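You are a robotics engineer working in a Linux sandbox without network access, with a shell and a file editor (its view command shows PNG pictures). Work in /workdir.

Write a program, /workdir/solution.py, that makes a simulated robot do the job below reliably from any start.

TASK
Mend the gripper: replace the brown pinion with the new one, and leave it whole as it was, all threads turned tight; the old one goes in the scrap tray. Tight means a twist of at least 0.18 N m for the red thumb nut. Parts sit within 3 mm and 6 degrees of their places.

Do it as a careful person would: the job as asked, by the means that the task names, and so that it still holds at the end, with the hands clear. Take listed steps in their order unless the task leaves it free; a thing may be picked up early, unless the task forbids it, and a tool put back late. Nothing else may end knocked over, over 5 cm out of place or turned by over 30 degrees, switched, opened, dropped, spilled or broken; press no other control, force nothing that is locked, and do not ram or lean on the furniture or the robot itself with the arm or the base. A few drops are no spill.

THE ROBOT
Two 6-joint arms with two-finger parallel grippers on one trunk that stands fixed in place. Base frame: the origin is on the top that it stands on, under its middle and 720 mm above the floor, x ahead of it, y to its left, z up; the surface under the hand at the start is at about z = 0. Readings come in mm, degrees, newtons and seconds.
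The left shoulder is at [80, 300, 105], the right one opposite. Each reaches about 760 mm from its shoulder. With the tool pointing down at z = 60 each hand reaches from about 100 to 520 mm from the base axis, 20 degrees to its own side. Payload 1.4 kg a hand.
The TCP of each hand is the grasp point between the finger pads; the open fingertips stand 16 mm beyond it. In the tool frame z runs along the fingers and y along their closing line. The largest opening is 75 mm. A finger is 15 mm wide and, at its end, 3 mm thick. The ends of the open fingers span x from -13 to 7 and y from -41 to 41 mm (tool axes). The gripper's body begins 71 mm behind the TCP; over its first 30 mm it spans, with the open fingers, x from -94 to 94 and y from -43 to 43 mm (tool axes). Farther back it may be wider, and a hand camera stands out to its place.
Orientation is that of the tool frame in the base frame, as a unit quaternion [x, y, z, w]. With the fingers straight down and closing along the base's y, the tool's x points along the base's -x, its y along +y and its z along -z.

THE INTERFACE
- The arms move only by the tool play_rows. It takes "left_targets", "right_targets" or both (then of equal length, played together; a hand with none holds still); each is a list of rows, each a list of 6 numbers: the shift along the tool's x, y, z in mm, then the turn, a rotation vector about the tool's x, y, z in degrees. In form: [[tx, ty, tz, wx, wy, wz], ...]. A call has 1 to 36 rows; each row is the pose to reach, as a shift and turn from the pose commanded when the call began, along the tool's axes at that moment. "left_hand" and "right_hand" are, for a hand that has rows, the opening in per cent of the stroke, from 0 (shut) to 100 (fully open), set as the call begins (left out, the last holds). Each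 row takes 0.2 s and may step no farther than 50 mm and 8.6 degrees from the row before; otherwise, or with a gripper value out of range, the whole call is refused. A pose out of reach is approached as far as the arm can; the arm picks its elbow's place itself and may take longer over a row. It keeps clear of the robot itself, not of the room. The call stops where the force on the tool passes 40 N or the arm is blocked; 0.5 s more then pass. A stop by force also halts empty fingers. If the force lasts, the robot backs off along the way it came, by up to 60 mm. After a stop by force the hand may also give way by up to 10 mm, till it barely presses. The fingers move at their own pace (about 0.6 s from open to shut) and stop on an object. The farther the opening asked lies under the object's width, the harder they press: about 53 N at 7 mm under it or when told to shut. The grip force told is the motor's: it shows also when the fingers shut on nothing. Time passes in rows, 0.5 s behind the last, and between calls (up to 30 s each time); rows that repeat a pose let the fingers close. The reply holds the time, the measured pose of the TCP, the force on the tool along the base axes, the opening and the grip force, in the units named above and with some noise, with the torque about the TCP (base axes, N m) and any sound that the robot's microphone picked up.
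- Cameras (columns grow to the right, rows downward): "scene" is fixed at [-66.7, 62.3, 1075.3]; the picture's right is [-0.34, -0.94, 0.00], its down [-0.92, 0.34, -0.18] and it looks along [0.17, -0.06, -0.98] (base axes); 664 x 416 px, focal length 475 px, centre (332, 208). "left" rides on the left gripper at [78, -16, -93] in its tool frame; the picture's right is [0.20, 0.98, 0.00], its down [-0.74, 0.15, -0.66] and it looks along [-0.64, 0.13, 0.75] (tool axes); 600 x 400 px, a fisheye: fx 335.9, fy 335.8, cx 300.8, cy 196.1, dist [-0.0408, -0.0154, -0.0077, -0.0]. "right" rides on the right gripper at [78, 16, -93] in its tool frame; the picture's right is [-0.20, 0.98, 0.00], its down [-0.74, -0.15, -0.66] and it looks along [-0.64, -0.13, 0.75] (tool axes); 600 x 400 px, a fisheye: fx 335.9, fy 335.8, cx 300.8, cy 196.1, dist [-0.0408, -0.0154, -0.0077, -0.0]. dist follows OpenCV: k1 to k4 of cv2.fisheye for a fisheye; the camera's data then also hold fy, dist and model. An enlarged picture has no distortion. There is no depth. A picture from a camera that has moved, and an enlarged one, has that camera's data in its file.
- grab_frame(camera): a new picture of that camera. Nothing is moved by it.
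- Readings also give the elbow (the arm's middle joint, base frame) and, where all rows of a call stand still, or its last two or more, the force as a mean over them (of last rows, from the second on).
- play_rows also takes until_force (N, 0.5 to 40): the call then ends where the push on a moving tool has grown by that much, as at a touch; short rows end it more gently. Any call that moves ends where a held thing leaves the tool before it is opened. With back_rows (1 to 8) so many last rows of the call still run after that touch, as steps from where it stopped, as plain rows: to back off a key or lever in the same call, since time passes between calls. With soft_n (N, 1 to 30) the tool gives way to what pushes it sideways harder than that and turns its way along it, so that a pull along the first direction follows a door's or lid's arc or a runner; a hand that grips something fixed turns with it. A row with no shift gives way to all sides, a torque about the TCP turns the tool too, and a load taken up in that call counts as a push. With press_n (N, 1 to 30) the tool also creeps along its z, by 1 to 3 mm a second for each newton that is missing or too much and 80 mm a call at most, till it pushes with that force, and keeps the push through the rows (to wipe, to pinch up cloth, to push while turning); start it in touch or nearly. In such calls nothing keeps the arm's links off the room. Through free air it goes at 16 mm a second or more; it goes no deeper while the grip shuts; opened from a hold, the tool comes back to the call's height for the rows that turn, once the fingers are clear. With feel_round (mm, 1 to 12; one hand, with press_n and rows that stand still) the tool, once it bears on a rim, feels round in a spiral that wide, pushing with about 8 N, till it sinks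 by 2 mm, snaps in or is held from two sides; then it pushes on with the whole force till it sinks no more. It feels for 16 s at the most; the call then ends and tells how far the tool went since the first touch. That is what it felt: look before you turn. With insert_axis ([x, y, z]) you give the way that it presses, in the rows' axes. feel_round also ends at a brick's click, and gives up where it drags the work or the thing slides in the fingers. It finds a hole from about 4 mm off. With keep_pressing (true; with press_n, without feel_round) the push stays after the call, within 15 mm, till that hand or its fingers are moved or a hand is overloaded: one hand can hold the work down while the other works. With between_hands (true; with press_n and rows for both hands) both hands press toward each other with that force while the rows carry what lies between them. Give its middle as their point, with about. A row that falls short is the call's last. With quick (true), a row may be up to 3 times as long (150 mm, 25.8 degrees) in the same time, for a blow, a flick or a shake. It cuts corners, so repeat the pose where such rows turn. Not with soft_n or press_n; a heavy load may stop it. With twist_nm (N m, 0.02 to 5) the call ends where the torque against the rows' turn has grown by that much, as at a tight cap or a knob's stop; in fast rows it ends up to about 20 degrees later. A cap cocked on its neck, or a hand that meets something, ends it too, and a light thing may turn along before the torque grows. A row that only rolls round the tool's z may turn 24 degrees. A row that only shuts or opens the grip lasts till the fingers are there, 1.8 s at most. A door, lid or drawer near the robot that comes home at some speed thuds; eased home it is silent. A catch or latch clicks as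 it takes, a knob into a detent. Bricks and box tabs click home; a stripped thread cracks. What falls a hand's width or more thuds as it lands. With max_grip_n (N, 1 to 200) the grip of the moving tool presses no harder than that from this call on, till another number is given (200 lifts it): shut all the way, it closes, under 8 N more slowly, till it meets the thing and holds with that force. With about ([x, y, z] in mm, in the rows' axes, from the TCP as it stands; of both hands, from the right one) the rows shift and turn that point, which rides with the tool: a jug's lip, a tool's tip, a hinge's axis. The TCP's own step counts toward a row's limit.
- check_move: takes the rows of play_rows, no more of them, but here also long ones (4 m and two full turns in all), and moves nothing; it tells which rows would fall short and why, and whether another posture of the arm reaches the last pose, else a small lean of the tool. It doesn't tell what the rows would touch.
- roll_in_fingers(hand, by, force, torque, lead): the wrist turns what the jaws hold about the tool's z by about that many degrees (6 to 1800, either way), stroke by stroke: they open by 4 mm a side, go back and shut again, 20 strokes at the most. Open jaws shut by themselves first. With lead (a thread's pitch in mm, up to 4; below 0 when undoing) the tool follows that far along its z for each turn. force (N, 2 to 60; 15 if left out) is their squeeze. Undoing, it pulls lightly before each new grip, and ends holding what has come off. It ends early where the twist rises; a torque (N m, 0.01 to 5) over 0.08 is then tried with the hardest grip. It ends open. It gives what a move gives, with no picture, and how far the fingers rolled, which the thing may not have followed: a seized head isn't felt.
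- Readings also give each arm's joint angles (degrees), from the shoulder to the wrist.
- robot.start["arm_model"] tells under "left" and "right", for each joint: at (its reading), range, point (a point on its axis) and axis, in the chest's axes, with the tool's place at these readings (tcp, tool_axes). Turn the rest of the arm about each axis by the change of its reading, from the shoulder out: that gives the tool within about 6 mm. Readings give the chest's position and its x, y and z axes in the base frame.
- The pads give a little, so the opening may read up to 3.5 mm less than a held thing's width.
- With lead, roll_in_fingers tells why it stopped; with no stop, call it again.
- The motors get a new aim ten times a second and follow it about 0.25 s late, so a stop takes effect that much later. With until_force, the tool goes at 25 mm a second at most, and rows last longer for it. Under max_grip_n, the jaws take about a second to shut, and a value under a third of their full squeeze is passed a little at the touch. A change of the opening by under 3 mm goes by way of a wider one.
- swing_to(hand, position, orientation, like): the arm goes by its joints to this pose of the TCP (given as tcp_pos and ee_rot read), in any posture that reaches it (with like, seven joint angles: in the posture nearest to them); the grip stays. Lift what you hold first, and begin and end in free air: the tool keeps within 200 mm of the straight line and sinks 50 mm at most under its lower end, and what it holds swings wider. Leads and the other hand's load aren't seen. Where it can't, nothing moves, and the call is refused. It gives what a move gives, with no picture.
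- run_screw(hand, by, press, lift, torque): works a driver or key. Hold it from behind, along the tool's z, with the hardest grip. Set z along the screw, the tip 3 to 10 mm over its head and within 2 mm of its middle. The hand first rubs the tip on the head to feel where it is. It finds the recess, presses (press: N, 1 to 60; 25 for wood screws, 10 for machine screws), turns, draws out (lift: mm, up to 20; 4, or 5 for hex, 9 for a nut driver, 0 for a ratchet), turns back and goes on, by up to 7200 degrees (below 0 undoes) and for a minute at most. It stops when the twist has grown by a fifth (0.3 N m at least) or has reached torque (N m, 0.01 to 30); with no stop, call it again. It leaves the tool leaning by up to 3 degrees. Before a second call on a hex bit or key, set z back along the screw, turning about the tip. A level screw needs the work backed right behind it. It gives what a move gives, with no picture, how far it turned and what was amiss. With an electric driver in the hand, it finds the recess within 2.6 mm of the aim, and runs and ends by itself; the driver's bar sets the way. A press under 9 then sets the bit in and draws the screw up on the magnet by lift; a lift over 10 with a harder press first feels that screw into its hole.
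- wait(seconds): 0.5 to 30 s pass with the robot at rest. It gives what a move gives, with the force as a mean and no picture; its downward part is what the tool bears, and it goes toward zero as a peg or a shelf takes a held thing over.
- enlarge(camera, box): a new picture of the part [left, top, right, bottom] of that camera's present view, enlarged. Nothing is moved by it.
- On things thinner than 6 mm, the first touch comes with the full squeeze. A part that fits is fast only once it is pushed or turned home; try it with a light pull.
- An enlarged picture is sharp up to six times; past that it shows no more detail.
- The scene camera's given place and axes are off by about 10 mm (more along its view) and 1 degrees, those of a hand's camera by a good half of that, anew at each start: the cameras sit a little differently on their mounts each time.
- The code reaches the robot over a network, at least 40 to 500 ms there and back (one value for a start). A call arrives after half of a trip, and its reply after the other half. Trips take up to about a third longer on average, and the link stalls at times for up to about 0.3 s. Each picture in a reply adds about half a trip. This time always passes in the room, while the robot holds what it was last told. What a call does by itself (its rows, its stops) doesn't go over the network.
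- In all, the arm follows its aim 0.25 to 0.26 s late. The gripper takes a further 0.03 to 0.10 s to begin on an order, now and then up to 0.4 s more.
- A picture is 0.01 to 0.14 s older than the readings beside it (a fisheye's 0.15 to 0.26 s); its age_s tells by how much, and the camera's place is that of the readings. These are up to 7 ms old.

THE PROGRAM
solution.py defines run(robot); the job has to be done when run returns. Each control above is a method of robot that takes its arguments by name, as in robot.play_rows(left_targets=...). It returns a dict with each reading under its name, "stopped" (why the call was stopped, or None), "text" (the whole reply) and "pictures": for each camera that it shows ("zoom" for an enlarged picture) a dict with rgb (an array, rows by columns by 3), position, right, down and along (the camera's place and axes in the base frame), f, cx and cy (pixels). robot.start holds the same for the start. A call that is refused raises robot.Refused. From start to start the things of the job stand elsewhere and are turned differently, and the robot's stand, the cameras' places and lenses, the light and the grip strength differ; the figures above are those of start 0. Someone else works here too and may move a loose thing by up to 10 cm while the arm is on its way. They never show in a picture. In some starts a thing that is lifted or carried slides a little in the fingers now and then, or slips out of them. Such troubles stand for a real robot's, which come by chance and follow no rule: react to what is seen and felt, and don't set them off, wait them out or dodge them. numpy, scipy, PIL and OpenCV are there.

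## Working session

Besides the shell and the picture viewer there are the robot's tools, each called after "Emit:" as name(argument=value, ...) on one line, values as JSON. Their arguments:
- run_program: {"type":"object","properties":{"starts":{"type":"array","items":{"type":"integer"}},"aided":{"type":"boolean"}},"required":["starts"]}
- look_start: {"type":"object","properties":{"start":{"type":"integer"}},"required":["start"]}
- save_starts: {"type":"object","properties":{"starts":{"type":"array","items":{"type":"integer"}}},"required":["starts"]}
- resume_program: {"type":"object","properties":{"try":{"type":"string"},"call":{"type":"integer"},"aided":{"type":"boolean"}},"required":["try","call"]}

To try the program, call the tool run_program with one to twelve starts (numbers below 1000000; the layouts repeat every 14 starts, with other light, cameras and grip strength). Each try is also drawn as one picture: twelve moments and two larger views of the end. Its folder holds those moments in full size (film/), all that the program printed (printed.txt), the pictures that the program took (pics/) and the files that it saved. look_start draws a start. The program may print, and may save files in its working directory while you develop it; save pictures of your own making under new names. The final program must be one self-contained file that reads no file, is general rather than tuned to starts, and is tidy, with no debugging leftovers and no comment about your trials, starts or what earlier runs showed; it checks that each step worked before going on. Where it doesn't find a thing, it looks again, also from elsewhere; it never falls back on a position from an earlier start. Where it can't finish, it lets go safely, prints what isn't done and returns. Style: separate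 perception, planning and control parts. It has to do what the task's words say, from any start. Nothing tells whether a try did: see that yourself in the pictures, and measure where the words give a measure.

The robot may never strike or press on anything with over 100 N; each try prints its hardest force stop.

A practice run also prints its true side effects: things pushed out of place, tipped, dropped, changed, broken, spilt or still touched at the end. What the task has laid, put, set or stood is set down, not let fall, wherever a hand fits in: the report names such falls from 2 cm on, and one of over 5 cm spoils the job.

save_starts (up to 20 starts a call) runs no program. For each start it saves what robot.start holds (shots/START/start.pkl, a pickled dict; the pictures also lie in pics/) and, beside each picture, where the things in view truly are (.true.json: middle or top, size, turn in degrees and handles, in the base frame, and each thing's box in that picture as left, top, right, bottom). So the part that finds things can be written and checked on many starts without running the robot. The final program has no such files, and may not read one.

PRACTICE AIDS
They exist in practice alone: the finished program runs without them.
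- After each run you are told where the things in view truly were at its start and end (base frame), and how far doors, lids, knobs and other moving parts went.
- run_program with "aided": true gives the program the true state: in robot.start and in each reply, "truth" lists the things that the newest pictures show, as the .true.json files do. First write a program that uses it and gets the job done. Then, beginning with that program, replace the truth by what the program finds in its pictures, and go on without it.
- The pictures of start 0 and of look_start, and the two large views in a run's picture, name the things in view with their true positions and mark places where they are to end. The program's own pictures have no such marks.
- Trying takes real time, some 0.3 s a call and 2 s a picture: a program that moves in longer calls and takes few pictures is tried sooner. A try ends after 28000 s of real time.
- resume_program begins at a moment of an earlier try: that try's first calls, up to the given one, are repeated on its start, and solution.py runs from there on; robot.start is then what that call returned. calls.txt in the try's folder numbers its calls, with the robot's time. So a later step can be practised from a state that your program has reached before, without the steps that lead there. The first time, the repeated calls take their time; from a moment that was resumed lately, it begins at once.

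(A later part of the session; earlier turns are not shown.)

```bash
cd /workdir; cat src/e_finding.py src/f_arm.py
```

```text
from d_kinematics import *  # DEV
from harness import note, tstr  # DEV


# =============================================================================
# Perception: what stands where on the bench
# =============================================================================

def patches(view, camera, colour, height, size):
    """Level poses, long side along x, of the patches of a colour that have about this size at this height."""
    mask = cv2.morphologyEx(view.mask(colour).astype(np.uint8), cv2.MORPH_CLOSE, np.ones((3, 3), np.uint8))
    if colour == "dark":    # the blurred outline of any light thing passes for dark
        mask = cv2.morphologyEx(mask, cv2.MORPH_OPEN, np.ones((7, 7), np.uint8))
    found = []
    for outline in cv2.findContours(mask, cv2.RETR_EXTERNAL, cv2.CHAIN_APPROX_NONE)[0]:
        rays = view.rays(outline[:, 0]) @ camera[:3, :3].T
        if len(rays) < 16 or rays[:, 2].max() > -0.3:
            continue
        points = camera[:2, 3] + rays[:, :2] * (height - camera[2, 3]) / rays[:, 2:]
        (x, y), sides, angle = cv2.minAreaRect(points.astype(np.float32))
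        shares = np.sort(sides)[::-1] / size
        if shares.min() > 0.65 and shares.max() < 1.6:
            found.append(flat(x, y, 0, angle + 90 * (sides[1] > sides[0])))
    return found


def guesses_by_colour(view, camera, kind):
    """Where things of a kind may stand, each with the turns that are worth trying."""
    turns = {NUT: (0, 15, 30), NEW_PINION: range(0, 30, 10), OLD_PINION: range(0, 30, 10)}.get(kind, (-6, 0, 6))
    middle = flat(*-(kind.shape.corners.max(0) + kind.shape.corners.min(0))[:2] / 2)
    found = [patch for colour in kind.colours for patch in patches(view, camera, colour, kind.face, kind.size)]
    if kind is JAW:
        return [(patch @ flat(yaw=turn) @ middle, range(-40, 41, 10)) for patch in found for turn in range(0, 360, 90)]
    return [(patch, turns) for patch in found]


def guesses_by_nuts(view, camera):
    """Where the whole gripper may stand, from pairs of red nuts."""
    spots = [patch[:2, 3] for patch in patches(view, camera, "red", COVER_TOP + NUT.face, NUT.size)]
    return [(flat(*(a + b) / 2, 0, np.degrees(np.arctan2(*(a - b)[::-1]))), (-4, 0, 4))
            for i, a in enumerate(spots) for b in spots[:i] if abs(np.linalg.norm(a - b) - 2 * STUD_X) < 22]


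def guesses_nearby(view, camera, shape, last, screen):
    """Where a thing that has no colour of its own may have been pushed to."""
    found = search_shape(view, shape, inverse(camera) @ levelled(last), screen, 120, range(-90, 90, 9), most=3)
    return [(levelled(camera @ placed), (-4, 0, 4)) for placed in found]


def colour_share(view, kind, placed, screen):
    """How much of what should show of a thing has its colour."""
    points = apply(placed, kind.filling[::len(kind.filling) // 300 + 1])
    points = points[view.contains(view.project(points)) & ~screen.hides(np.zeros(3), points)]
    return float(np.any([view.shows(colour, points) for colour in kind.colours], 0).mean()) if len(points) else 0.0


def identify(view, kind, shape, placed, screen, span, turns, spread):
    """Locate a shape; of a pinion's teeth, tell which way the square hole lies."""
    fit = locate_shape(view, shape, placed, screen, span, turns, spread)
    if kind in (OLD_PINION, NEW_PINION):
        turned = [fit_shape(view, shape, fit.placed @ flat(yaw=turn), screen, spread, reaches=(3, 2, 2))
                  for turn in (-30, 0, 30)]
        fit = max(turned, key=lambda other: other.score)
    return fit


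class Sight:
    """A whole picture of a hand's camera, with the joint readings that place it."""

    def __init__(self, view, calibration, joints, play, opening):
        self.view, self.calibration, self.joints, self.play, self.opening = view, calibration, joints, play, opening

    @property
    def camera(self):
        return self.calibration.tool(self.joints, self.play) @ self.calibration.mount()

    @property
    def screen(self):
        return hand_shape(self.opening).placed(inverse(self.calibration.mount()))


class Thing:
    """A thing of the job and what is known of it. A part has a seat in the gripper's frame."""

    def __init__(self, name, kind, seat=None, seated=True):
        self.name, self.kind, self.seat = name, kind, seat
        self.fitted = seat if seated else None      # in the gripper's frame, while it is in there
        self.in_hand = None                         # in the tool frame, while it is held
        self.pose = None                            # in the base frame, while it stands by itself
        self.doubtful = False                       # it may or may not be in the gripper
        self.done = False

    @property
    def shape(self):
        return self.kind.shape


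class Site:
    """The things of the job, and a map of what the hand has to keep clear of."""

    CELL, ORIGIN, CELLS = 5.0, np.array([-400.0, -1000.0]), (260, 400)
    DOUBT = 25.0        # how far off an arm may see things before it is calibrated
    STEEPEST = 1.9      # whatever isn't known may rise this steeply from the edge of the bare bench

    def __init__(self):
        self.body, self.tray = Thing("gripper", BODY), Thing("scrap tray", TRAY)
        self.old = Thing("brown pinion", OLD_PINION, flat(z=FLOOR))
        self.new = Thing("new pinion", NEW_PINION, flat(z=FLOOR), seated=False)
        self.jaws = [Thing("jaw", JAW, flat(0, 0, FLOOR, yaw)) for yaw in (0, 180)]
        self.cover = Thing("cover", COVER, flat(z=COVER_FOOT))
        self.nuts = [Thing("thumb nut", NUT, flat(x, 0, COVER_TOP)) for x in (STUD_X, -STUD_X)]
        self.parts = [self.old, self.new, *self.jaws, self.cover, *self.nuts]
        self.home = None    # where the gripper stood when it was last found
        self.bare = np.zeros(self.CELLS, bool)
        self.grid = np.stack(np.indices(self.CELLS), -1) * self.CELL + self.ORIGIN

    @property
    def held(self):
        return next((part for part in self.parts if part.in_hand is not None), None)

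    def assembly(self, without=None):
        """The body and the parts that are in it, as one shape."""
        return sum(((part.shape.blank() if part.doubtful else part.shape).placed(part.fitted)
                    for part in self.parts if part.fitted is not None and part is not without), self.body.shape)

    def shape_of(self, thing):
        return self.assembly() if thing is self.body else thing.shape

    def pose_of(self, thing):
        return thing.pose if thing.fitted is None else self.body.pose @ thing.fitted

    def in_tray(self, points, margin=0.0):
        """Which points lie over the tray."""
        if self.tray.pose is None:
            return np.zeros(np.shape(points)[:-1], bool)
        return (np.abs(apply(inverse(self.tray.pose), points)[..., :2]) < TRAY.shape.corners.max(0)[:2] + margin).all(-1)

    def standing(self, without=None):
        """The shapes, in the base frame, of all that stands on the bench."""
        return [(self.assembly(without) if thing is self.body else thing.shape).placed(thing.pose)
                for thing in (self.body, self.tray, *self.parts) if thing.pose is not None and thing is not without]

    def cells(self, points):
        index = np.round((np.asarray(points)[..., :2] - self.ORIGIN) / self.CELL).astype(int)
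        return tuple(np.moveaxis(np.clip(index, 0, np.array(self.CELLS) - 1), -1, 0))

    def _cover(self, layer, points, value):
        hull = cv2.convexHull(np.stack(self.cells(points)[::-1], 1).astype(np.int32))
        np.maximum(layer, cv2.fillConvexPoly(np.zeros_like(layer), hull, value), out=layer)

    def map_bench(self, sights, doubt=0.0):
        """Mark as bare what the sights show so and the ground under the known things, but for a doubtful margin."""
        points = at_height(self.grid.reshape(-1, 2), 0)
        bare = np.zeros(self.CELLS, np.uint8)
        for shape in self.standing():
            self._cover(bare, shape.corners, 1)
        bare = cv2.dilate(bare, self.disc(10 + doubt))
        for sight in sights:
            camera = sight.camera
            near = np.linalg.norm(points - camera[:3, 3], axis=1) < 2 * camera[2, 3]
            seen = sight.view.shows("bench", apply(inverse(camera), points)) & near
            bare |= cv2.morphologyEx(seen.reshape(self.CELLS).astype(np.uint8), cv2.MORPH_OPEN, np.ones((3, 3), np.uint8))
        self.bare |= cv2.erode(cv2.morphologyEx(bare, cv2.MORPH_CLOSE, np.ones((3, 3), np.uint8)), self.disc(doubt)) > 0

    def disc(self, radius):
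        cells = 2 * int(radius / self.CELL) + 1
        return cv2.getStructuringElement(cv2.MORPH_ELLIPSE, (cells, cells))

    def surrounded(self, shape, placed, sight):
        """The share of open ground round a thing; a drawing on the leaflet has little."""
        half = np.abs(shape.corners[:, :2]).max(0) + 20
        ring = circle(1, count=48)
        ring = apply(placed, at_height(half * ring / np.abs(ring).max(1, keepdims=True), 0))
        return float((self.bare[self.cells(ring)] | sight.view.shows("bench", apply(inverse(sight.camera), ring))).mean())

    def spot(self, thing, sights):
        """Where the sights show a thing most surely, or None."""
        shape = self.shape_of(thing)
        twins = [self.pose_of(part) for part in self.parts if part.kind is thing.kind and part is not thing
                 and (part.pose is not None or part.fitted is not None)]
        best, most = None, 0.5
        for sight in sights:
            view, camera, screen = sight.view, sight.camera, sight.screen
            guesses = guesses_by_colour(view, camera, thing.kind)
            if thing is self.body:
                guesses += guesses_by_nuts(view, camera)
            if "grey" in thing.kind.colours and thing.pose is not None:
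                guesses += guesses_nearby(view, camera, shape, thing.pose, screen)
            for guess, turns in guesses:
                ground = self.surrounded(shape, guess, sight)
                if ground < 0.55 or any(distance(guess, twin) < 22 for twin in twins):
                    continue
                placed = inverse(camera) @ guess
                fit = identify(view, thing.kind, shape, placed, screen, 8, turns, (10, 10, 10, 3, 3, 8))
                shown = fit.count / max(len(visible_edges(view, shape, fit.placed)[0]), 15)
                merit = fit.score * min(ground / 0.8, shown / 0.8, 1) * view.contains(view.project(fit.placed[:3, 3]))
                note('   spot', thing.name, '%.2f s%.2f n%d g%.2f' % (merit, fit.score, fit.count, ground), (camera @ fit.placed)[:3, 3])  # DEV
                if merit > most:
                    best, most = levelled(camera @ fit.placed), merit
            view.forget()
        if best is not None and thing.seat is not None and self.in_tray(best[:3, 3]):
            best = flat(z=TRAY_FLOOR) @ best
        if best is not None and thing.pose is not None and "grey" in thing.kind.colours:
            best = best @ flat(yaw=180 * (abs(wrap(yaw_of(best) - yaw_of(thing.pose))) > 90))
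        return best

    def heights(self, without=None):
        """How high each cell of the bench may be built up."""
        inward = cv2.distanceTransform((~self.bare).astype(np.uint8), cv2.DIST_L2, 5) * self.CELL
        layer = np.minimum(self.STEEPEST * inward, 270).astype(np.float32)
        for shape in self.standing(without):
            top = shape.corners[:, 2].max()
            for level in np.unique(np.minimum(np.ceil(shape.corners[:, 2] / 8) * 8, top)):
                self._cover(layer, shape.corners[shape.corners[:, 2] > level - 8], float(level))
        return layer
from e_finding import *  # DEV


# =============================================================================
# Control: moving one soft arm
# =============================================================================

class Setback(Exception):
    """A step did not work."""


class OutOfReach(Setback):
    """The hand can't get at a thing in any of the ways tried."""


class Arm:
    """Moves one arm to true poses, making up for the friction that holds each joint short of its aim."""

    FULL_OPENING = 75.0
    STIFFNESS = np.radians([80, 80, 80, 10, 10, 10])    # N m for each degree between a joint and its aim
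    SCATTER = 0.15      # degrees by which a joint's resting place varies

    def __init__(self, robot, side):
        self.robot, self.side = robot, side
        self.chain = Chain(robot.start, side)
        self.calibration = Calibration(self.chain, side)
        self.lens = View(robot.start["pictures"][side])
        self.joints, self.play = self.chain.rest.copy(), 0.0
        self._read(robot.start)
        self.aim = self.joints.copy()
        self.friction = np.array([0.25, 0.5, 0.55, 0.4, 0.35, 0.42])
        self.doubt = np.tile(np.diag([0.4, 0.08]) ** 2, (6, 1, 1))    # per joint: of aim and friction

    # ---- readings

    def _set_joints(self, joints):
        self.play = float(np.clip(self.play + (joints[0] - self.joints[0]) / 0.16, -1, 1))
        self.joints = joints

    def _read(self, reply):
        self.reply = reply
        self.opening = reply[self.side + "_gripper_width"]
        joints = np.array(reply[self.side + "_joint angles"])[self.chain.used]
        read = pose(reply[self.side + "_tcp_pos"], Rotation.from_quat(reply[self.side + "_ee_rot"]).as_rotvec(True))
        weight = np.array([12.0, 12, 12, 20, 20, 20])
        jacobian = self.chain.jacobian(joints) * weight[:, None]
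        error = difference(read, self.chain.forward(joints)) * weight
        self._set_joints(joints + np.linalg.solve(jacobian.T @ jacobian + 900 * np.eye(6), jacobian.T @ error))

    @property
    def tool(self):
        return self.calibration.tool(self.joints, self.play)

    @property
    def camera(self):
        return self.tool @ self.calibration.mount()

    @property
    def force(self):
        return np.array(self.reply.get(self.side + "_mean force", self.reply[self.side + "_force"]))

    @property
    def squeeze(self):
        return self.reply[self.side + "_gripper_force"]

    @property
    def twist(self):
        """The torque against a clockwise turn of the hand, less the last joint's friction."""
        return self.reply[self.side + "_ft_torque"][2] - self.friction[5] * self.STIFFNESS[5]

    def snap(self, points=None):
        """A picture from the hand's camera: whole, or enlarged round the given points."""
        if points is None:
            picture = self.robot.grab_frame(camera=self.side)["pictures"][self.side]
        else:
            pixels = self.lens.project(apply(inverse(self.camera), points))
            middle, half = (pixels.max(0) + pixels.min(0)) / 2, np.maximum(np.ptp(pixels, axis=0) / 2 + 6, 65)
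            low = np.clip(middle - half, 0, FISHEYE_SIZE - 130)
            high = np.clip(middle + half, low + 130, FISHEYE_SIZE)
            picture = self.robot.enlarge(camera=self.side, box=[int(v) for v in (*low, *high)])["pictures"]["zoom"]
        view = View(picture)
        joints = self.chain.solve(view.given @ inverse(CAMERA_MOUNT[self.side]), self.joints)
        if joints is not None:
            self._set_joints(joints)
        return view

    # ---- single calls

    def joints_for(self, target, near=None):
        return self.chain.solve(target, near, self.calibration.tool)

    def can_follow(self, path):
        """How many of these joint readings the robot would reach, one after the other."""
        start = inverse(self.chain.forward(self.aim))
        rows = np.array([six(start @ self.chain.forward(joints)) for joints in path[:36]])
        for last, row in zip(rows, rows[1:]):
            if np.linalg.norm(row[3:] - last[3:]) > 180:    # past half a turn, go on the same way round
                row[3:] -= 360 * unit(row[3:])
        verdict = self.robot.check_move(**{self.side + "_targets": rows.tolist()}).get(self.side + " hand would fall short")
        return int(re.search(r"\d+", verdict)[0]) - 1 if verdict else len(path)

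    def _rows_for(self, aims, pace):
        """Rows that lead through the aims, with more put in where a step would be too long."""
        start, rows, last = inverse(self.chain.forward(self.aim)), [], self.aim
        for aim in aims:
            step = difference(self.chain.forward(aim), self.chain.forward(last)) / pace
            count = int(max(np.linalg.norm(step[:3]) / 45, np.linalg.norm(step[3:]) / 8)) + 1
            rows += [six(start @ self.chain.forward(last + (aim - last) * (i + 1) / count)) for i in range(count)]
            last = aim
        return np.array(rows).tolist()

    def play_aims(self, aims, opening=None, free=True, **options):
        """Play the joint aims as rows; free says that the hand touches nothing."""
        arguments = {self.side + "_targets": self._rows_for(aims, 3 if options.get("quick") else 1), **options}
        if opening is not None:
            arguments[self.side + "_hand"] = float(np.clip(100 * opening / self.FULL_OPENING, 0, 100))
        before = self.joints
        self._read(self.robot.play_rows(**arguments))
        if self.reply["stopped"] or "approached as far as" in self.reply["text"]:
            self.aim = self.joints.copy()
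            self.doubt[:, 0, 0], self.doubt[:, 0, 1], self.doubt[:, 1, 0] = 1.0, 0.0, 0.0
            raise Setback(f"the arm stopped ({self.reply['stopped'] or 'out of reach'})")
        turned = self._last_turns([self.aim, *aims], self.joints - before)
        self.aim = np.array(aims[-1], float)
        self.doubt[:, 0, 0] += 0.02 ** 2 + (0.003 * np.abs(self.joints - before).max()) ** 2
        if free:
            self._learn_friction(turned)

    def _last_turns(self, aims, moved):
        """How far each joint has turned since it last reversed."""
        run, reversed_ = np.zeros(6), np.zeros(6, bool)
        for step in np.diff(aims, axis=0):
            reverses = run * step < 0
            run, reversed_ = np.where(reverses, step, run + step), reversed_ | reverses
        return np.where(reversed_, np.sign(run) * np.maximum(np.abs(run) - 2 * self.friction - 0.2, 0), moved)

    def _learn_friction(self, moved):
        """A joint that has turned rests short of its aim by its friction, which tells of both."""
        for i in np.flatnonzero(np.abs(moved) > 0.15):
            slope = np.array([1.0, -np.sign(moved[i])])
            gain = self.doubt[i] @ slope / (slope @ self.doubt[i] @ slope + self.SCATTER ** 2)
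            surprise = self.joints[i] - slope @ (self.aim[i], self.friction[i])
            self.aim[i] += gain[0] * surprise
            self.friction[i] += gain[1] * surprise
            self.doubt[i] -= np.outer(gain, slope @ self.doubt[i])

    def pause(self):
        self.play_aims([self.aim] * 2, free=False)

    def grip(self, opening, force=40):
        """Set the opening and wait for the fingers, with the aims back on the joints so that none of them creeps."""
        self.play_aims([self.joints.copy()] * 3, opening, free=False, max_grip_n=force)
        for _ in range(4):
            if abs(self.opening - opening) > 0.8 and self.squeeze < 0.6 * force:
                self.pause()

    # ---- moves

    def leads(self, path):
        """Aims that draw the joints along a path, each ahead of its joint by the friction."""
        aims, lead, last = [], self.aim - self.joints, self.joints
        for joints in path:
            step = joints - last
            lead = lead + (self.friction * np.sign(step) - lead) * np.clip(np.abs(step) / 0.08, 0, 1)
            aims.append(joints + lead)
            last = joints
        return aims

    def follow(self, path, opening=None, free=True, **options):
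        """Go along a path of joint readings, one row each."""
        for first in range(0, len(path), 24):
            aims = self.leads(path[first:first + 24])
            self.play_aims(aims + aims[-1:], opening, free, **options)
            opening = None

    def line(self, target, step=25.0):
        """Joint readings along the straight line to the target."""
        start, path, joints = self.tool, [], self.joints
        change = six(inverse(start) @ target)
        count = int(np.ceil(max(np.linalg.norm(change[:3]) / step, np.linalg.norm(change[3:]) / 6.5, 1)))
        for i in range(1, count + 1):
            joints = self.joints_for(start @ unsix(change * i / count), joints)
            if not self.chain.within_limits(joints, 1.2):
                raise Setback("a pose was out of reach")
            path.append(joints)
        return path

    def move(self, target, step=25.0, **options):
        self.follow(self.line(target, step), **options)

    def swing(self, goal, **options):
        """Go to joint readings, all joints together."""
        if goal is None:
            raise Setback("a pose was out of reach")
        shares = np.linspace(0, 1, 13)
        poses = [self.chain.forward(self.joints + (goal - self.joints) * share) for share in shares]
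        steps = np.array([difference(a, b) for a, b in zip(poses, poses[1:])])
        count = int(np.ceil(12 * max(np.linalg.norm(steps[:, :3], axis=1).max() / 32,
                                     np.linalg.norm(steps[:, 3:], axis=1).max() / 6.5, 0.05)))
        self.follow([self.joints + (goal - self.joints) * (i + 1) / count for i in range(count)], **options)

    def settle(self, target, point=(0, 0, 0), across=0.4, height=0.8, turn=0.6, tries=8):
        """Nudge few joints at a time till a point of the tool is within these bounds of the target."""
        scale = 1 / np.array([across, across, height, turn, turn, turn])
        for attempt in range(tries + 1):
            error = difference(target, self.tool, point) * scale
            if max(np.linalg.norm(error[:2]), abs(error[2]), np.linalg.norm(error[3:])) < 1:
                return True
            if attempt == tries:
                return False
            step = self._best_nudge(self.chain.jacobian(self.joints, point) * scale[:, None], error)
            slack = np.zeros(6)
            slack[0] = 0.16 * (np.sign(step[0]) - self.play) * (step[0] != 0)
            lead = np.sign(step) * np.maximum(self.friction - 0.08, np.sign(step) * (self.aim - self.joints))
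            self.play_aims([self.joints + step + slack + lead] * 2)

    def _best_nudge(self, jacobian, error):
        """The joint steps that promise the least error, given that every joint that turns adds scatter."""
        best, least = np.zeros(6), np.inf
        for choice in range(1, 64):
            turning = np.array([choice >> i & 1 for i in range(6)], bool)
            part = jacobian[:, turning]
            step = np.linalg.solve(part.T @ part + 0.2 * np.eye(turning.sum()), part.T @ error)
            cost = ((error - part @ step) ** 2).sum() + 0.07 ** 2 * (part ** 2).sum() + 0.2 * step @ step
            if cost < least:
                best, least = np.zeros(6), cost
                best[turning] = step
        return best

    def lean_on(self, joints, force):
        """What to add to the aims so that the fingertips push with a force (N, base axes)."""
        return np.degrees(force @ self.chain.jacobian(joints, (0, 0, 11))[:3]) / 1000 / self.STIFFNESS
```

```bash
cd /workdir; cat src/g_planning.py src/h_looking.py
```

```text
from f_arm import *  # DEV


# =============================================================================
# Planning: ways, grips and places to put things
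# =============================================================================

def between(stops, step):
    """Joint readings from stop to stop, no joint turning by more than step at a time."""
    path = []
    for first, second in zip(stops, stops[1:]):
        count = int(np.abs(second - first).max() / step) + 1
        path += [first + (second - first) * (i + 1) / count for i in range(count)]
    return path


class Planner:
    MARGIN = 12.0           # kept free round obstacles
    COMFORT = (175, 320)    # distances from the arm's foot at which the hand is free to turn

    def __init__(self, arm, site):
        self.arm, self.chain, self.site = arm, arm.chain, site

    def heights(self, without=None):
        """The site's heights with the camera's pole and the arms' feet."""
        layer = self.site.heights(without)
        for centre, radius, height in (((0, 0), 50, 60), ((0, 0), 25, 400),
                                       (self.chain.foot * (1, -1), 65, 400), (self.chain.foot, 70, 5)):
            inside = np.linalg.norm(self.site.grid - centre, axis=2) < radius
            layer[inside] = np.maximum(layer[inside], height)
        return layer

    def obstacles(self, without=None):
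        return cv2.dilate(self.heights(without), self.site.disc(self.MARGIN))

    def clearance(self, layer, tool, points):
        """How far the lowest of these points of the tool stays above the obstacles."""
        placed = apply(tool, points)
        ground = layer[self.site.cells(placed)]
        return float((placed[:, 2] - ground).min(where=ground > 0, initial=100))

    def raised(self, tool, height, radius=np.inf):
        """Joint readings for the tool at another height, drawn in to a radius, leaning out as little as it must."""
        outward = self.chain.outward(tool[:3, 3])
        position = np.r_[self.chain.foot, height] + outward * min(self.chain.radius(tool[:3, 3]), radius)
        for lean in range(0, 70, 5):
            target = pose(position, lean * np.cross(outward, (0, 0, 1))) @ pose(-tool[:3, 3]) @ tool
            joints = self.arm.joints_for(target)
            if self.chain.within_limits(joints, 3):
                return joints
        return None

    def hover(self, tool, gap):
        """Joint readings for the tool backed off along its own axis."""
        backed = tool @ flat(z=-gap)
        return self.raised(backed, backed[2, 3])

    def route(self, goal, opening):
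        """Joint readings that lead straight up, across by the lowest way that is clear, and down to the goal's."""
        arm, held = self.arm, self.site.held
        points = hand_points(opening)
        if held:
            points = np.vstack([points, apply(held.in_hand, held.shape.outline())])
        ends = arm.tool, arm.calibration.tool(goal)
        layer = np.maximum(self.obstacles(), JAW_HEIGHT if distance(*ends) > 40 else 1)
        for point in np.vstack([apply(end, points[points[:, 2] < -60]) for end in ends]):
            if layer[self.site.cells(point)] > max(point[2] - 11, 100):     # nothing is as high as that where the hand goes
                near = np.linalg.norm(self.site.grid - point[:2], axis=2) < 20
                layer[near] = np.minimum(layer[near], max(point[2] - 11, 100))
        best, most = [goal], -np.inf
        for height in min(end[2, 3] for end in ends) + np.array([0, 10, 20, 35, 50, 70, 95, 125, 160, 200]):
            up, down = (self.raised(end, height) if end[2, 3] < height - 1 else joints
                        for end, joints in zip(ends, (arm.joints, goal)))
            for radius in (np.inf, 240, 180):
                drawn = [self.raised(end, max(height, end[2, 3]), radius) for end in ends
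                         if self.chain.radius(end[:3, 3]) > radius]
                stops = [up, *drawn, down]
                if any(joints is None for joints in stops):
                    continue
                room = min(self.clearance(layer, arm.calibration.tool(joints), points)
                           for joints in [up] + between(stops, 3))
                if room > min(most + 3, 10):
                    best, most = stops[up is arm.joints:] + [goal] * (down is not goal), room
                if room > 10:
                    return best
        note('   route: best room %.0f' % most)  # DEV
        return best

    def passable(self, stops):
        """Whether the robot would go through these joint readings without meeting itself."""
        path = between([self.arm.joints, *stops], 22)
        return self.arm.can_follow(path) == len(path)

    def reachable(self, tool, gap, opening):
        """Whether the robot gets there from the hover, with some room to spare toward its own foot."""
        joints, hover = self.arm.joints_for(tool), self.hover(tool, gap)
        nearer = self.arm.joints_for(pose(-5 * self.chain.outward(tool[:3, 3])) @ tool, joints)
        return hover is not None and nearer is not None and self.passable([*self.route(hover, opening), joints, nearer])

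    def viewpoint(self, thing, turn, height):
        """Joint readings, heading that far from outward, at which the camera has a thing before it; or None."""
        calibration, (x, y, _) = self.arm.calibration, thing.pose[:3, 3]
        options = []
        for back in range(-30, 200, 20):
            joints = self.raised(hand_at(x, y, 0, self.chain.bearing((x, y)) + turn) @ flat(back), height)
            if joints is not None:
                seen = unit(apply(inverse(calibration.tool(joints) @ calibration.mount()), (x, y, thing.kind.face)))
                options.append((np.hypot(seen[0], seen[1] + 0.17), joints))
        options.sort(key=lambda option: option[0])
        return next((joints for miss, joints in options
                     if miss < 0.4 and self.passable(self.route(joints, self.arm.opening))), None)

    def choose(self, options, opening, gap, without=None):
        """Of (cost, tool pose, label) options, the label of the best that the hand can take, or None."""
        layer, points, ranked = self.obstacles(without), hand_points(opening), []
        for cost, tool, label in options:
            joints = self.arm.joints_for(tool)
            if self.chain.within_limits(joints, 4):
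                crowding = max(5 - self.clearance(layer, tool, points[points[:, 2] < -30]), 0)
                ranked.append((cost + crowding + (abs(joints[5]) / 60) ** 2, tool, label))
        ranked.sort(key=lambda option: option[0])
        return next((label for _, tool, label in ranked[:40] if self.reachable(tool, gap, opening)), None)

    def parking(self, part, grip, avoid=(), shared=False):
        """A level pose for the part on bare bench near the gripper, where this grip on it is easy.

        With shared, the other hand has to reach it too.
        """
        site, opening = self.site, part.kind.width + 16
        layer, points, outline = self.obstacles(part), hand_points(opening), part.shape.outline(30)
        room = cv2.distanceTransform((self.heights(part) == 0).astype(np.uint8), cv2.DIST_L2, 5) * site.CELL
        spots = site.grid[::3, ::3].reshape(-1, 2)
        radii = np.linalg.norm(spots - self.chain.foot, axis=1)
        if shared:
            handy = np.maximum(radii, np.linalg.norm(spots - self.chain.foot * (1, -1), axis=1)) < self.COMFORT[1] + 60
        else:
            handy = radii < self.COMFORT[1]
        spots = spots[handy & (radii > self.COMFORT[0]) & (room[site.cells(spots)] > 25)]
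        options = []
        for spot in spots:
            bearing = self.chain.bearing(spot)
            if abs(bearing) > 115 or any(np.linalg.norm(spot - other[:2, 3]) < 60 for other in avoid):
                continue
            for turn in (0, 40, -40, 80, -80):
                place = flat(*spot, 0, bearing + turn - heading_of(grip))
                cost = (distance(place, site.body.pose) + 0.25 * abs(turn)
                        + 6 * max(50 - room[site.cells(apply(place, outline))].min(), 0)
                        + 10 * max(15 - self.clearance(layer, place @ grip, points), 0))
                options.append((cost, place))
        options.sort(key=lambda option: option[0])
        for cost, place in options[:200:4]:
            if self.chain.within_limits(self.arm.joints_for(place @ grip), 6) and self.reachable(place @ grip, 35, opening):
                note('   parking', part.name, place[:2, 3], 'yaw %.0f cost %.0f' % (yaw_of(place), cost))  # DEV
                return place
        raise Setback(f"there is no room to put the {part.name} down")

    def sweep_of(self, axis, height, push):
        """The headings between which the hand, now over a nut, can turn round it at that height with a push (N)."""
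        arm = self.arm
        bearing = self.chain.bearing(axis)
        start = bearing + wrap(heading_of(arm.tool) - bearing)
        x, y, _ = axis - 4 * self.chain.outward(axis)
        ends = []
        for way in (-1, 1):
            path, joints = [], arm.joints
            for heading in start + way * np.arange(0, 250, 8):
                joints = arm.joints_for(hand_at(x, y, height, heading), joints)
                if not self.chain.within_limits(joints, 6):
                    break
                path.append(joints)
            pushing = [joints + arm.lean_on(joints, push) for joints in path]
            count = min(arm.can_follow(path), arm.can_follow(pushing)) if path else 0
            ends.append(start + way * 8 * max(count - 1, 0))
        return ends

    def better_place(self):
        """Where to shift the gripper, at most 40 mm, if a nut is too near the arm's foot or too far; else None."""
        body = self.site.body.pose

        def awkwardness(placed):
            radii = [self.chain.radius((placed @ nut.seat)[:3, 3]) for nut in self.site.nuts]
            return max(145 - min(radii), max(radii) - 380, 0)

        if awkwardness(body) < 8:
            return None
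        room = cv2.distanceTransform((self.heights(self.site.body) == 0).astype(np.uint8), cv2.DIST_L2, 5)
        outline = self.site.body.shape.outline(30)
        places = [flat(x, y) @ body for radius in range(10, 41, 5) for x, y in circle(radius)]
        return min(places, key=lambda place: 3 * awkwardness(place) + distance(place, body)
                   + 4 * max(15 - self.site.CELL * room[self.site.cells(apply(place, outline))].min(), 0))
from g_planning import *  # DEV
from harness import trace  # DEV


# =============================================================================
# Control: looking with the hand's camera
# =============================================================================

class Eye:
    """Takes the pictures and keeps the site up to date with what they show."""

    GOOD = 0.52     # the least score of a shape that is truly there
    HIGH_UP, OTHER_WAY = (-30.0, 100, 84, 62, 90), (-20.0, 95, 80, 118, -90)     # all joints but the first

    def __init__(self, arm, site):
        self.arm, self.site = arm, site

    def whole(self):
        arm = self.arm
        return Sight(arm.snap(), arm.calibration, arm.joints, arm.play, arm.opening)

    def sweep(self, stance=HIGH_UP, bearings=(0, 35, -35, -70, -105, -140)):
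        """Look down on the bench from high up, all round the arm's foot."""
        arm, sights = self.arm, []
        for bearing in bearings:
            arm.swing(np.array([bearing, *stance], float))
            sights.append(self.whole())
            trace(self, sights[-1].view, 'sweep', sight=sights[-1])  # DEV
        return sights

    def screen(self, without=None):
        """All that may hide a thing, in the camera's frame."""
        arm, held = self.arm, self.site.held
        shape = hand_shape(arm.opening)
        if held not in (None, without):
            shape = shape + held.shape.placed(held.in_hand)
        shape = shape.placed(arm.tool)
        for other in self.site.standing(without):
            if np.linalg.norm(other.corners.mean(0)[:2] - arm.tool[:2, 3]) < 160:
                shape = shape + other
        return shape.placed(inverse(arm.camera))

    def check_fingers(self, opening):
        """Learn where the camera sits on the hand; False if the fingers don't show clearly."""
        arm = self.arm
        arm.grip(opening)
        arm.pause()
        fingers = finger_shape(arm.opening)
        view = arm.snap(apply(arm.tool, fingers.corners[fingers.corners[:, 2] > -30] * (1, 1.2, 1) + (8, 0, 0)))
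        placed = inverse(arm.calibration.mount())
        fit = max((fit_shape(view, fingers, placed @ flat(x, y, z), spread=(9, 9, 9, 0.7, 0.7, 0.7),
                             reaches=(30, 20, 14, 10, 7, 5, 3, 2, 2))
                   for x in (-8, 0, 8) for y in (-8, 0, 8) for z in (-6, 6)), key=lambda fit: fit.score)
        trace(self, view, 'fingers', [(fingers, fit)])  # DEV
        if fit.score > 0.75:
            arm.calibration.learn_fingers(fit)
        return fit.score > 0.75

    def close_look(self, thing, span=14.0, again=False):
        """Measure a thing that stands about where it is thought to; False if it isn't there."""
        arm, site, shape = self.arm, self.site, self.site.shape_of(thing)
        corners = apply(thing.pose, shape.corners)
        self.view = view = arm.snap(np.vstack([corners + (x, y, 0) for x, y in circle(span, count=4)]))
        screen = self.screen(thing)
        turns = (0, 15, 30) if thing.kind is NUT else (-10, -5, 0, 5, 10)
        fit = identify(view, thing.kind, shape, inverse(arm.camera) @ thing.pose, screen, span, turns, (8, 8, 5, 2, 2, 8))
        trace(self, view, 'close ' + thing.name, [(shape, fit)], thing.pose)  # DEV
        note('   colour %.2f' % colour_share(view, thing.kind, fit.placed, screen))  # DEV
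        if fit.score < self.GOOD or fit.count < 30:
            return False
        seen = arm.camera @ fit.placed
        if site.in_tray(seen[:3, 3]) or thing is site.tray:
            level = flat(z=0 if thing is site.tray else TRAY_FLOOR) @ levelled(seen)
        else:
            level = arm.calibration.learn_thing(arm.joints, arm.play, fit, 1 if thing is site.body else 5, again)
        if level is not None:
            fit = fit_shape(view, shape, fit.placed, screen, (5, 5, 1, 0.3, 0.3, 5), inverse(arm.camera) @ level, (2, 2))
        thing.pose = arm.camera @ fit.placed
        if thing is site.body and site.home is None:
            site.home = thing.pose
        return True

    def measure_fitted(self, part):
        """Measure, in the last picture, how a part sits in the gripper; False if it isn't there."""
        body = inverse(self.arm.camera) @ self.site.body.pose
        screen = self.screen(part)
        if part.kind is NUT:
            for slack in (0.15, 0.7):
                fit = max((fit_shape(self.view, part.shape, body @ part.seat @ flat(0, 0, rise, turn), screen,
                                     (slack, slack, 2, 2 * slack, 2 * slack, 15), reaches=(5, 3.5, 2.5, 2))
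                           for rise in np.arange(0, 8, 1.2) for turn in (0, 15, 30)), key=lambda fit: fit.score)
                if fit.score > self.GOOD + 0.1:
                    break
        else:
            fit = locate_shape(self.view, part.shape, body @ part.fitted, screen, 3, (0,), (2, 2, 3, 2, 2, 8))
        trace(self, self.view, 'fitted ' + part.name, [(part.shape, fit)], self.site.body.pose @ part.seat)  # DEV
        if fit.score < self.GOOD:
            return False
        part.fitted = inverse(body) @ fit.placed
        return True

    def find_in_body(self, part):
        """Look in the last picture for a part that has dropped into the gripper, or onto it; False if it hasn't."""
        body, screen = inverse(self.arm.camera) @ self.site.body.pose, self.screen(part)
        fits = [locate_shape(self.view, part.shape, body @ flat(z=height) @ part.seat, screen, 12, (-12, 0, 12), (6, 6, 6, 9, 9, 9))
                for height in np.arange(0, part.kind.catches[0] + 5, 4)]
        fit = max(fits, key=lambda fit: fit.score * min(fit.count / 40, colour_share(self.view, part.kind, fit.placed, screen) / 0.5, 1))
        trace(self, self.view, 'dropped ' + part.name, [(part.shape, fit)], self.site.body.pose @ part.seat)  # DEV
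        if fit.score < self.GOOD or colour_share(self.view, part.kind, fit.placed, screen) < 0.4:
            return False
        part.fitted = inverse(body) @ fit.placed
        return True

    def measure_held(self, part, fresh=True):
        """Measure how a part sits in the fingers; False if it doesn't show there."""
        arm = self.arm
        if fresh:
            self.view = arm.snap(apply(arm.tool @ part.in_hand, part.shape.corners * 1.2))
        mount = arm.calibration.mount()
        screen = hand_shape(arm.opening + 1).placed(inverse(mount))
        turns = (-15, 0, 15) if part.kind is NUT else (-5, 0, 5)
        slides = [pose((0, 0, 10 + sunk), (0, swung, 0)) @ flat(z=-10) for sunk in (0, 4) for swung in (0, 10, -10, 22, -22)]
        for tried in (slides[:1], slides[1:]):
            fit = max((locate_shape(self.view, part.shape, inverse(mount) @ slide @ part.in_hand, screen, 5, turns,
                                    (3, 3, 3, 3, 3, 6)) for slide in tried), key=lambda fit: fit.score)
            trace(self, self.view, 'held ' + part.name, [(part.shape, fit)], arm.tool @ part.in_hand)  # DEV
            if fit.score >= self.GOOD:
                part.in_hand = mount @ fit.placed
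                return True
        return False

    def track_body(self, without=None, fresh=True):
        """Bring the gripper's pose up to date from what shows of it; False if that isn't where it was."""
        arm, body, shape = self.arm, self.site.body, self.site.assembly(without)
        if fresh:
            points = apply(body.pose, shape.corners[shape.corners[:, 2] > 20])
            held = self.site.held
            self.view = arm.snap(np.vstack([points, apply(arm.tool @ held.in_hand, held.shape.corners)]) if held else points)
        screen = self.screen(body)
        if without is not None and without.fitted is not None:
            screen = screen + without.shape.placed(inverse(arm.camera) @ body.pose @ without.fitted)
        for span, turns, least in ((4, (-2, 0, 2), self.GOOD - 0.07), (16, range(-15, 16, 3), self.GOOD)):
            fit = locate_shape(self.view, shape, inverse(arm.camera) @ body.pose, screen, span, turns, (2, 2, 1, 0.4, 0.4, 2))
            trace(self, self.view, 'track', [(shape, fit)], body.pose)  # DEV
            if fit.score >= least and fit.count >= 40:
                body.pose = arm.camera @ fit.placed
                return True
        return False
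```

```bash
cd /workdir; cat src/i_handling.py
```

```text
from h_looking import *  # DEV


# =============================================================================
# Control: picking, placing and fitting
# =============================================================================

class Handler:
    """What one hand can do with the parts."""

    HOVER = 35.0
    RESTING = np.array([-75.0, -15, 78, 84, 62, 90])
    NUDGES = ((0, 0), (0, 0), (0.7, 0), (-0.7, 0), (0, 0.7), (0, -0.7))

    def __init__(self, arm, site):
        self.arm, self.site = arm, site
        self.eye, self.planner = Eye(arm, site), Planner(arm, site)
        self.sights = []
        self.calibrated = False

    def survey(self):
        """Lift the hand from where it starts and look over its side of the bench."""
        arm = self.arm
        x, y, z = arm.tool[:3, 3] - 70 * arm.chain.outward(arm.tool[:3, 3])
        arm.move(hand_at(x, y, z + 12, heading_of(arm.tool)))
        self.sights = self.eye.sweep()

    def calibrate(self, thing):
        """Learn the errors of arm and camera from the fingers, and from a thing seen from several sides."""
        arm, eye = self.arm, self.eye
        views, misses, fingers_known = [(0, 170), (0, 125), (-55, 130), (55, 130)], 0, False
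        again = False
        while views:
            joints = self.planner.viewpoint(thing, *views[0])
            if joints is not None:
                self.travel(joints)
                if not fingers_known and eye.check_fingers(arm.FULL_OPENING):
                    fingers_known = True
                    eye.check_fingers(26)
                    arm.grip(arm.FULL_OPENING)
                again = eye.close_look(thing, 14 if again else 30, again)
                if not again and misses < 4:
                    misses += 1
                    self.search(thing)
                    continue
                self.calibrated |= again and fingers_known
            views.pop(0)
        note('cal', arm.calibration.state, 'friction', arm.friction)  # DEV
        if not self.calibrated:
            raise Setback(f"the {thing.name} and the fingers don't show clearly")

    def travel(self, goal, opening=None):
        """Go over all obstacles to these joint readings."""
        if goal is None:
            raise Setback("a pose was out of reach")
        for stop in self.planner.route(goal, max(self.arm.opening, opening or 0)):
            self.arm.swing(stop, opening=opening)
            opening = None

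    def rise(self, height, step=8.0):
        """Go straight up to this height, as far as the wrist allows without leaning."""
        tool = self.arm.tool
        for lift in np.arange(height - tool[2, 3], 0, -5):
            if self.chain_allows(pose((0, 0, lift)) @ tool):
                return self.arm.move(pose((0, 0, lift)) @ tool, step, free=False)

    def chain_allows(self, tool):
        return self.arm.chain.within_limits(self.arm.joints_for(tool, self.arm.joints), 2.5)

    def go_aloft(self):
        """Leave for the height from which the bench is surveyed."""
        arm = self.arm
        if arm.tool[2, 3] < 220:
            x, y, _ = arm.tool[:3, 3]
            self.travel(self.planner.raised(hand_at(x, y, 0, arm.chain.bearing((x, y))), 230, 190))

    def retire(self):
        """Get the arm out of the other one's way."""
        if np.abs(self.arm.joints - self.RESTING).max() > 5:
            self.go_aloft()
            self.arm.swing(np.array([self.arm.joints[0], *self.eye.HIGH_UP]))
            self.arm.swing(np.array([self.RESTING[0], *self.eye.HIGH_UP]))
            self.arm.swing(self.RESTING)

    def search(self, thing):
        """Find a thing that isn't where it was: from here, else from over its last place, else from all round."""
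        site, eye = self.site, self.eye
        found = site.spot(thing, [eye.whole()])
        for turn, height in ((0, 190), (70, 170), (-70, 170)):
            if found is None and thing.pose is not None:
                joints = self.planner.viewpoint(thing, turn, height)
                if joints is not None:
                    self.travel(joints)
                    found = site.spot(thing, [eye.whole()])
        for stance, bearings in ((eye.HIGH_UP, (35, 0, -35, -70, -105, -140)), (eye.OTHER_WAY, (-70, -35, 0, 35, 70, 95))):
            if found is None:
                self.go_aloft()
                sights = eye.sweep(stance, bearings)
                site.map_bench(sights, 0 if self.calibrated else site.DOUBT)
                found = site.spot(thing, sights)
        if found is None:
            raise Setback(f"the {thing.name} is nowhere to be seen")
        thing.pose = found
        if thing is site.body:
            site.home = None

    def approach(self, thing, plan, opening):
        """Hover over the tool pose that plan() gives on a thing, and see it from there; returns that pose."""
        for _ in range(5):
            grip, before = plan(), thing.pose
            self.travel(self.planner.hover(thing.pose @ grip, self.HOVER), opening)
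            if not self.eye.close_look(thing):
                self.search(thing)
            elif distance(before, thing.pose) < 10:
                if thing.kind is NUT:
                    thing.pose = thing.pose @ flat(yaw=-45 * round(wrap(yaw_of(thing.pose) - yaw_of(before)) / 45))
                if abs(wrap(yaw_of(thing.pose) - yaw_of(before))) < 24:
                    return grip
        raise Setback(f"the {thing.name} can't be pinned down")

    def grip_in_body(self, part):
        """The grip with which the hand can take a part out of the gripper, or put it in."""
        body = self.site.body.pose
        options = [(0.2 * rank * (part.kind is JAW), body @ part.seat @ grip, grip)
                   for rank, grip in enumerate(part.kind.grips)]
        grip = self.planner.choose(options, part.kind.opening, self.HOVER, self.site.body)
        if grip is None:
            raise Setback(f"the {part.name}'s seat is out of reach")
        return grip

    def close_on(self, part, tool):
        """From the hover, grip a part."""
        arm = self.arm
        arm.move(tool @ flat(z=-15), 10)
        arm.settle(tool @ flat(z=-15), across=0.9, height=2, turn=0.8, tries=3)
        arm.move(tool, 4, free=False)
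        if abs(arm.tool[2, 3] - tool[2, 3]) > 0.9:
            arm.settle(tool, across=1.2, height=0.9, turn=1, tries=2)
        note('   close_on', difference(tool, arm.tool))  # DEV
        arm.grip(0)
        if abs(arm.opening - part.kind.width) > 3:
            missed = arm.opening
            arm.grip(part.kind.opening + 6)
            raise Setback(f"the fingers shut to {missed:.0f} mm on the {part.name}")

    def take(self, part):
        """The part now goes with the hand."""
        part.in_hand = inverse(self.arm.tool) @ self.site.pose_of(part)
        part.pose = part.fitted = None

    def check_held(self, part):
        if abs(self.arm.opening - part.kind.width) > 4 or not self.eye.measure_held(part):
            raise Setback(f"the {part.name} doesn't sit right in the fingers")

    def holds_well(self, part):
        """Whether the part sits in the fingers so that it can go into the gripper."""
        for grip in part.kind.grips:
            off = six(grip @ part.in_hand)
            if np.linalg.norm(off[3:]) < 11 and np.linalg.norm(six(part.in_hand @ grip)[:3]) < 7:
                return self.planner.reachable(self.site.body.pose @ part.seat @ grip, self.HOVER, part.kind.opening)
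        return False

    def pull_out(self, part):
        """Lift a part out of the gripper."""
        site, arm = self.site, self.arm
        grip = inverse(part.seat) @ self.approach(site.body, lambda: part.seat @ self.grip_in_body(part), part.kind.opening)
        self.eye.measure_fitted(part)
        self.close_on(part, site.pose_of(part) @ grip)
        self.take(part)
        start = arm.tool
        for lift in np.arange(5, part.kind.catches[0] + 9, 5):
            arm.move(pose((0, 0, lift)) @ start, 2.5, free=False)
        self.check_held(part)

    def pick_up(self, part, grips):
        """Lift a part off the bench, with the best of these (cost, grip) pairs."""
        opening, turns = part.kind.opening, range(0, 360, part.kind.period)

        def plan():
            options = [(cost, part.pose @ flat(yaw=turn) @ grip, (turn, grip)) for cost, grip in grips for turn in turns]
            choice = self.planner.choose(options, opening, self.HOVER, part)
            if choice is None:
                raise OutOfReach(f"the {part.name} is out of reach")
            part.pose = part.pose @ flat(yaw=choice[0])
            return choice[1]

        grip = self.approach(part, plan, opening)
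        self.close_on(part, part.pose @ grip)
        self.take(part)
        self.arm.move(pose((0, 0, 8)) @ self.arm.tool @ flat(z=-12), 6, free=False)
        self.check_held(part)

    def shift_body(self, plan):
        """Slide the whole gripper by its cover to the pose that plan() gives, if any."""
        arm, body, cover = self.arm, self.site.body, self.site.cover
        grip = self.approach(body, lambda: cover.seat @ self.grip_in_body(cover), cover.kind.opening)
        place = plan()
        if place is not None:
            self.close_on(cover, body.pose @ grip)
            start = arm.tool
            arm.move(levelled(place) @ inverse(levelled(body.pose)) @ start, 3, free=False)
            body.pose = levelled(arm.tool @ inverse(start) @ body.pose)
            self.let_go(cover, 12)

    def touch_down(self, tool):
        """From the hover, lower what is held till it bears; False if it meets something too early."""
        arm = self.arm
        doubt = min(3 * arm.calibration.height_doubt(arm.joints), 15)
        arm.move(pose((0, 0, 10 + doubt)) @ tool, 6)
        arm.settle(pose((0, 0, 10 + doubt)) @ tool, across=3, height=2, turn=0.7, tries=2)
        for height in np.arange(3 + doubt, -12 - doubt, -2):
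            arm.move(pose((0, 0, height)) @ tool, 2, free=False)
            bearing = arm.tool[2, 3] - tool[2, 3]
            if bearing - height > 2.4:
                note('   touch at %.1f doubt %.1f' % (bearing, doubt), arm.force)  # DEV
                return bearing < 5 + doubt
        return False

    def let_go(self, part, margin):
        """Open the fingers by a margin and back off; the caller says where the part now is."""
        arm = self.arm
        arm.grip(min(arm.opening + margin, arm.FULL_OPENING))
        part.in_hand = None
        start = arm.tool
        for gap in (7, 18):
            arm.move(start @ flat(z=-gap), 4)
        arm.swing(self.planner.hover(start, self.HOVER))

    def put_down(self, part, shared=False):
        """Stand the held part on a free spot of the bench; with shared, on one that both hands reach."""
        refused = []
        while len(refused) < 3:
            place = self.planner.parking(part, inverse(part.in_hand), refused, shared)
            self.travel(self.planner.hover(place @ inverse(part.in_hand), 22))
            self.check_held(part)
            tool = place @ inverse(part.in_hand)
            if self.touch_down(tool):
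                part.pose = levelled(self.arm.tool @ part.in_hand)
                self.let_go(part, 14)
                if not self.eye.close_look(part):
                    self.search(part)
                return
            refused.append(place)
            self.rise(tool[2, 3] + 40)
        raise Setback(f"the {part.name} finds no footing")

    def scrap(self, part):
        """Lay the held part in the tray."""
        tray = self.site.tray

        def plan():
            options = [(0.3 * abs(lean) + 0.2 * abs(shift), flat(shift, 0, TRAY_FLOOR + 17) @ hand_at(0, 0, 0, yaw, lean))
                       for lean in (0, 10, -10, 20, 30) for shift in (0, 20, -20) for yaw in range(0, 360, 30)]
            grip = self.planner.choose([(cost, tray.pose @ grip, grip) for cost, grip in options], 44, self.HOVER + 15, tray)
            if grip is None:
                raise OutOfReach("the tray is out of reach")
            return pose((0, 0, 15)) @ grip

        grip = self.approach(tray, plan, None)
        self.check_held(part)
        tool = pose((0, 0, -15)) @ tray.pose @ grip
        tool[2, 3] += TRAY_FLOOR - apply(tool @ part.in_hand, part.shape.corners)[:, 2].min()
        if not self.touch_down(tool):
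            raise Setback("the tray's floor isn't where it should be")
        part.pose = flat(z=TRAY_FLOOR) @ levelled(self.arm.tool @ part.in_hand)
        self.let_go(part, 8)
        self.rise(70)
        if not self.eye.close_look(part):
            raise Setback(f"the {part.name} doesn't show in the tray")

    def watch(self, part):
        """One picture of both the gripper and the part that is to go in."""
        if not self.eye.track_body():
            raise Setback("the gripper isn't where it was")
        if not self.eye.measure_held(part, fresh=False):
            raise Setback(f"the {part.name} doesn't sit right in the fingers")

    def sink(self, tool):
        """Go down to the pose; whether the hand got there."""
        self.arm.move(tool, 1.2, free=False)
        note('   sink', difference(tool, self.arm.tool), self.arm.force, tstr(self.arm.robot.truth, ('gripper body', 'new pinion', 'yellow jaw', 'slotted cover', 'red thumb nut')))  # DEV
        return self.arm.tool[2, 3] - tool[2, 3]

    def lower_into(self, part, seat):
        """Bring the held part down onto its seat in the gripper, lining it up afresh over each catch."""
        arm, body, catches = self.arm, self.site.body, part.kind.catches

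        def tool_at(height, nudge=(0, 0)):
            return body.pose @ flat(*nudge, height) @ seat @ inverse(part.in_hand)

        aside = (0, 62 * np.sign(CAMERA_MOUNT[arm.side][1, 3]) * -1, 0) if part.kind is COVER else (0, 0, 0)
        clear = max(catches[0] + 18, self.site.assembly().corners[:, 2].max() + 8 - seat[2, 3])
        self.approach(body, lambda: inverse(body.pose) @ tool_at(clear - self.HOVER) @ pose(aside), None)
        self.check_held(part)
        arm.move(tool_at(catches[0] + 12))
        for catch in catches:
            foot = part.in_hand[:3, 3]
            for nudge in self.NUDGES:
                arm.move(tool_at(catch + 2), 3, free=catch == catches[0])
                self.watch(part)
                n = arm.robot.n  # DEV
                arm.settle(tool_at(catch + 1.5, nudge), foot, across=0.35, height=0.8, turn=0.45, tries=6)
                note('   settled', arm.robot.n - n, difference(tool_at(catch + 1.5, nudge), arm.tool, foot))  # DEV
                depth = min(catch, 3.5)
                if self.sink(tool_at(catch - depth - 1, nudge)) < 1 + depth / 2:
                    break
            else:
                raise Setback(f"the {part.name} doesn't go in")
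        for height in np.arange(catches[-1] - 7, 0, -4):
            self.sink(tool_at(height))
        if self.sink(tool_at(-2)) > 3.2:
            raise Setback(f"the {part.name} sticks on its way down")

    def fit_in(self, part):
        """Put the held part in the gripper, let go and see that it sits right."""
        site, seat = self.site, part.seat
        if part.kind is JAW:
            seat = seat @ flat(np.clip(-0.26 * wrap(yaw_of(site.new.fitted), 30), -0.5, 1))
        self.lower_into(part, seat)
        part.fitted = seat
        self.let_go(part, 7)
        if not (self.eye.track_body(part) and self.eye.measure_fitted(part)):
            raise Setback(f"the {part.name} doesn't show in its seat")
        if not self.sits_right(part):
            raise Setback(f"the {part.name} sits askew")

    @staticmethod
    def sits_right(part):
        off = six(inverse(part.seat) @ part.fitted)
        return np.linalg.norm(off[:3]) < 2.6 and np.abs(off[3:]).max() < 5

    def get_clear(self):
        """After a setback: let go of what isn't being carried, and back off."""
        arm, held = self.arm, self.site.held
        if held:
            arm.grip(0)
            if abs(arm.opening - held.kind.width) > 5:
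                held.pose, held.in_hand, held = levelled(arm.tool @ held.in_hand), None, None
        if not held and arm.squeeze > 5:
            arm.grip(min(arm.opening + 10, arm.FULL_OPENING))
        start = arm.tool
        if start[2, 3] < 120:
            self.rise(start[2, 3] + 12, 3)
            self.travel(self.planner.raised(start, max(start[2, 3] + 25, 125 if not held else 0)))

    def find_again(self, part):
        """Find out where a part that isn't held has got to: into the gripper, the tray, or onto the bench."""
        site, eye = self.site, self.eye
        last = site.pose_of(part)
        if distance(last, site.body.pose) < 100:
            part.pose, part.fitted, part.doubtful = None, part.seat, True
            self.approach(site.body, lambda: flat(z=10) @ part.seat @ self.grip_in_body(part), 60)
            part.doubtful = False
            if eye.measure_fitted(part) or (part.kind is not NUT and eye.find_in_body(part)):
                return
        part.pose, part.fitted = flat(z=TRAY_FLOOR * site.in_tray(last[:3, 3])) @ levelled(last), None
        joints = self.planner.viewpoint(part, 0, 125)
        if joints is not None:
            self.travel(joints, 60)
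        if not eye.close_look(part, 25):
            self.search(part)
```

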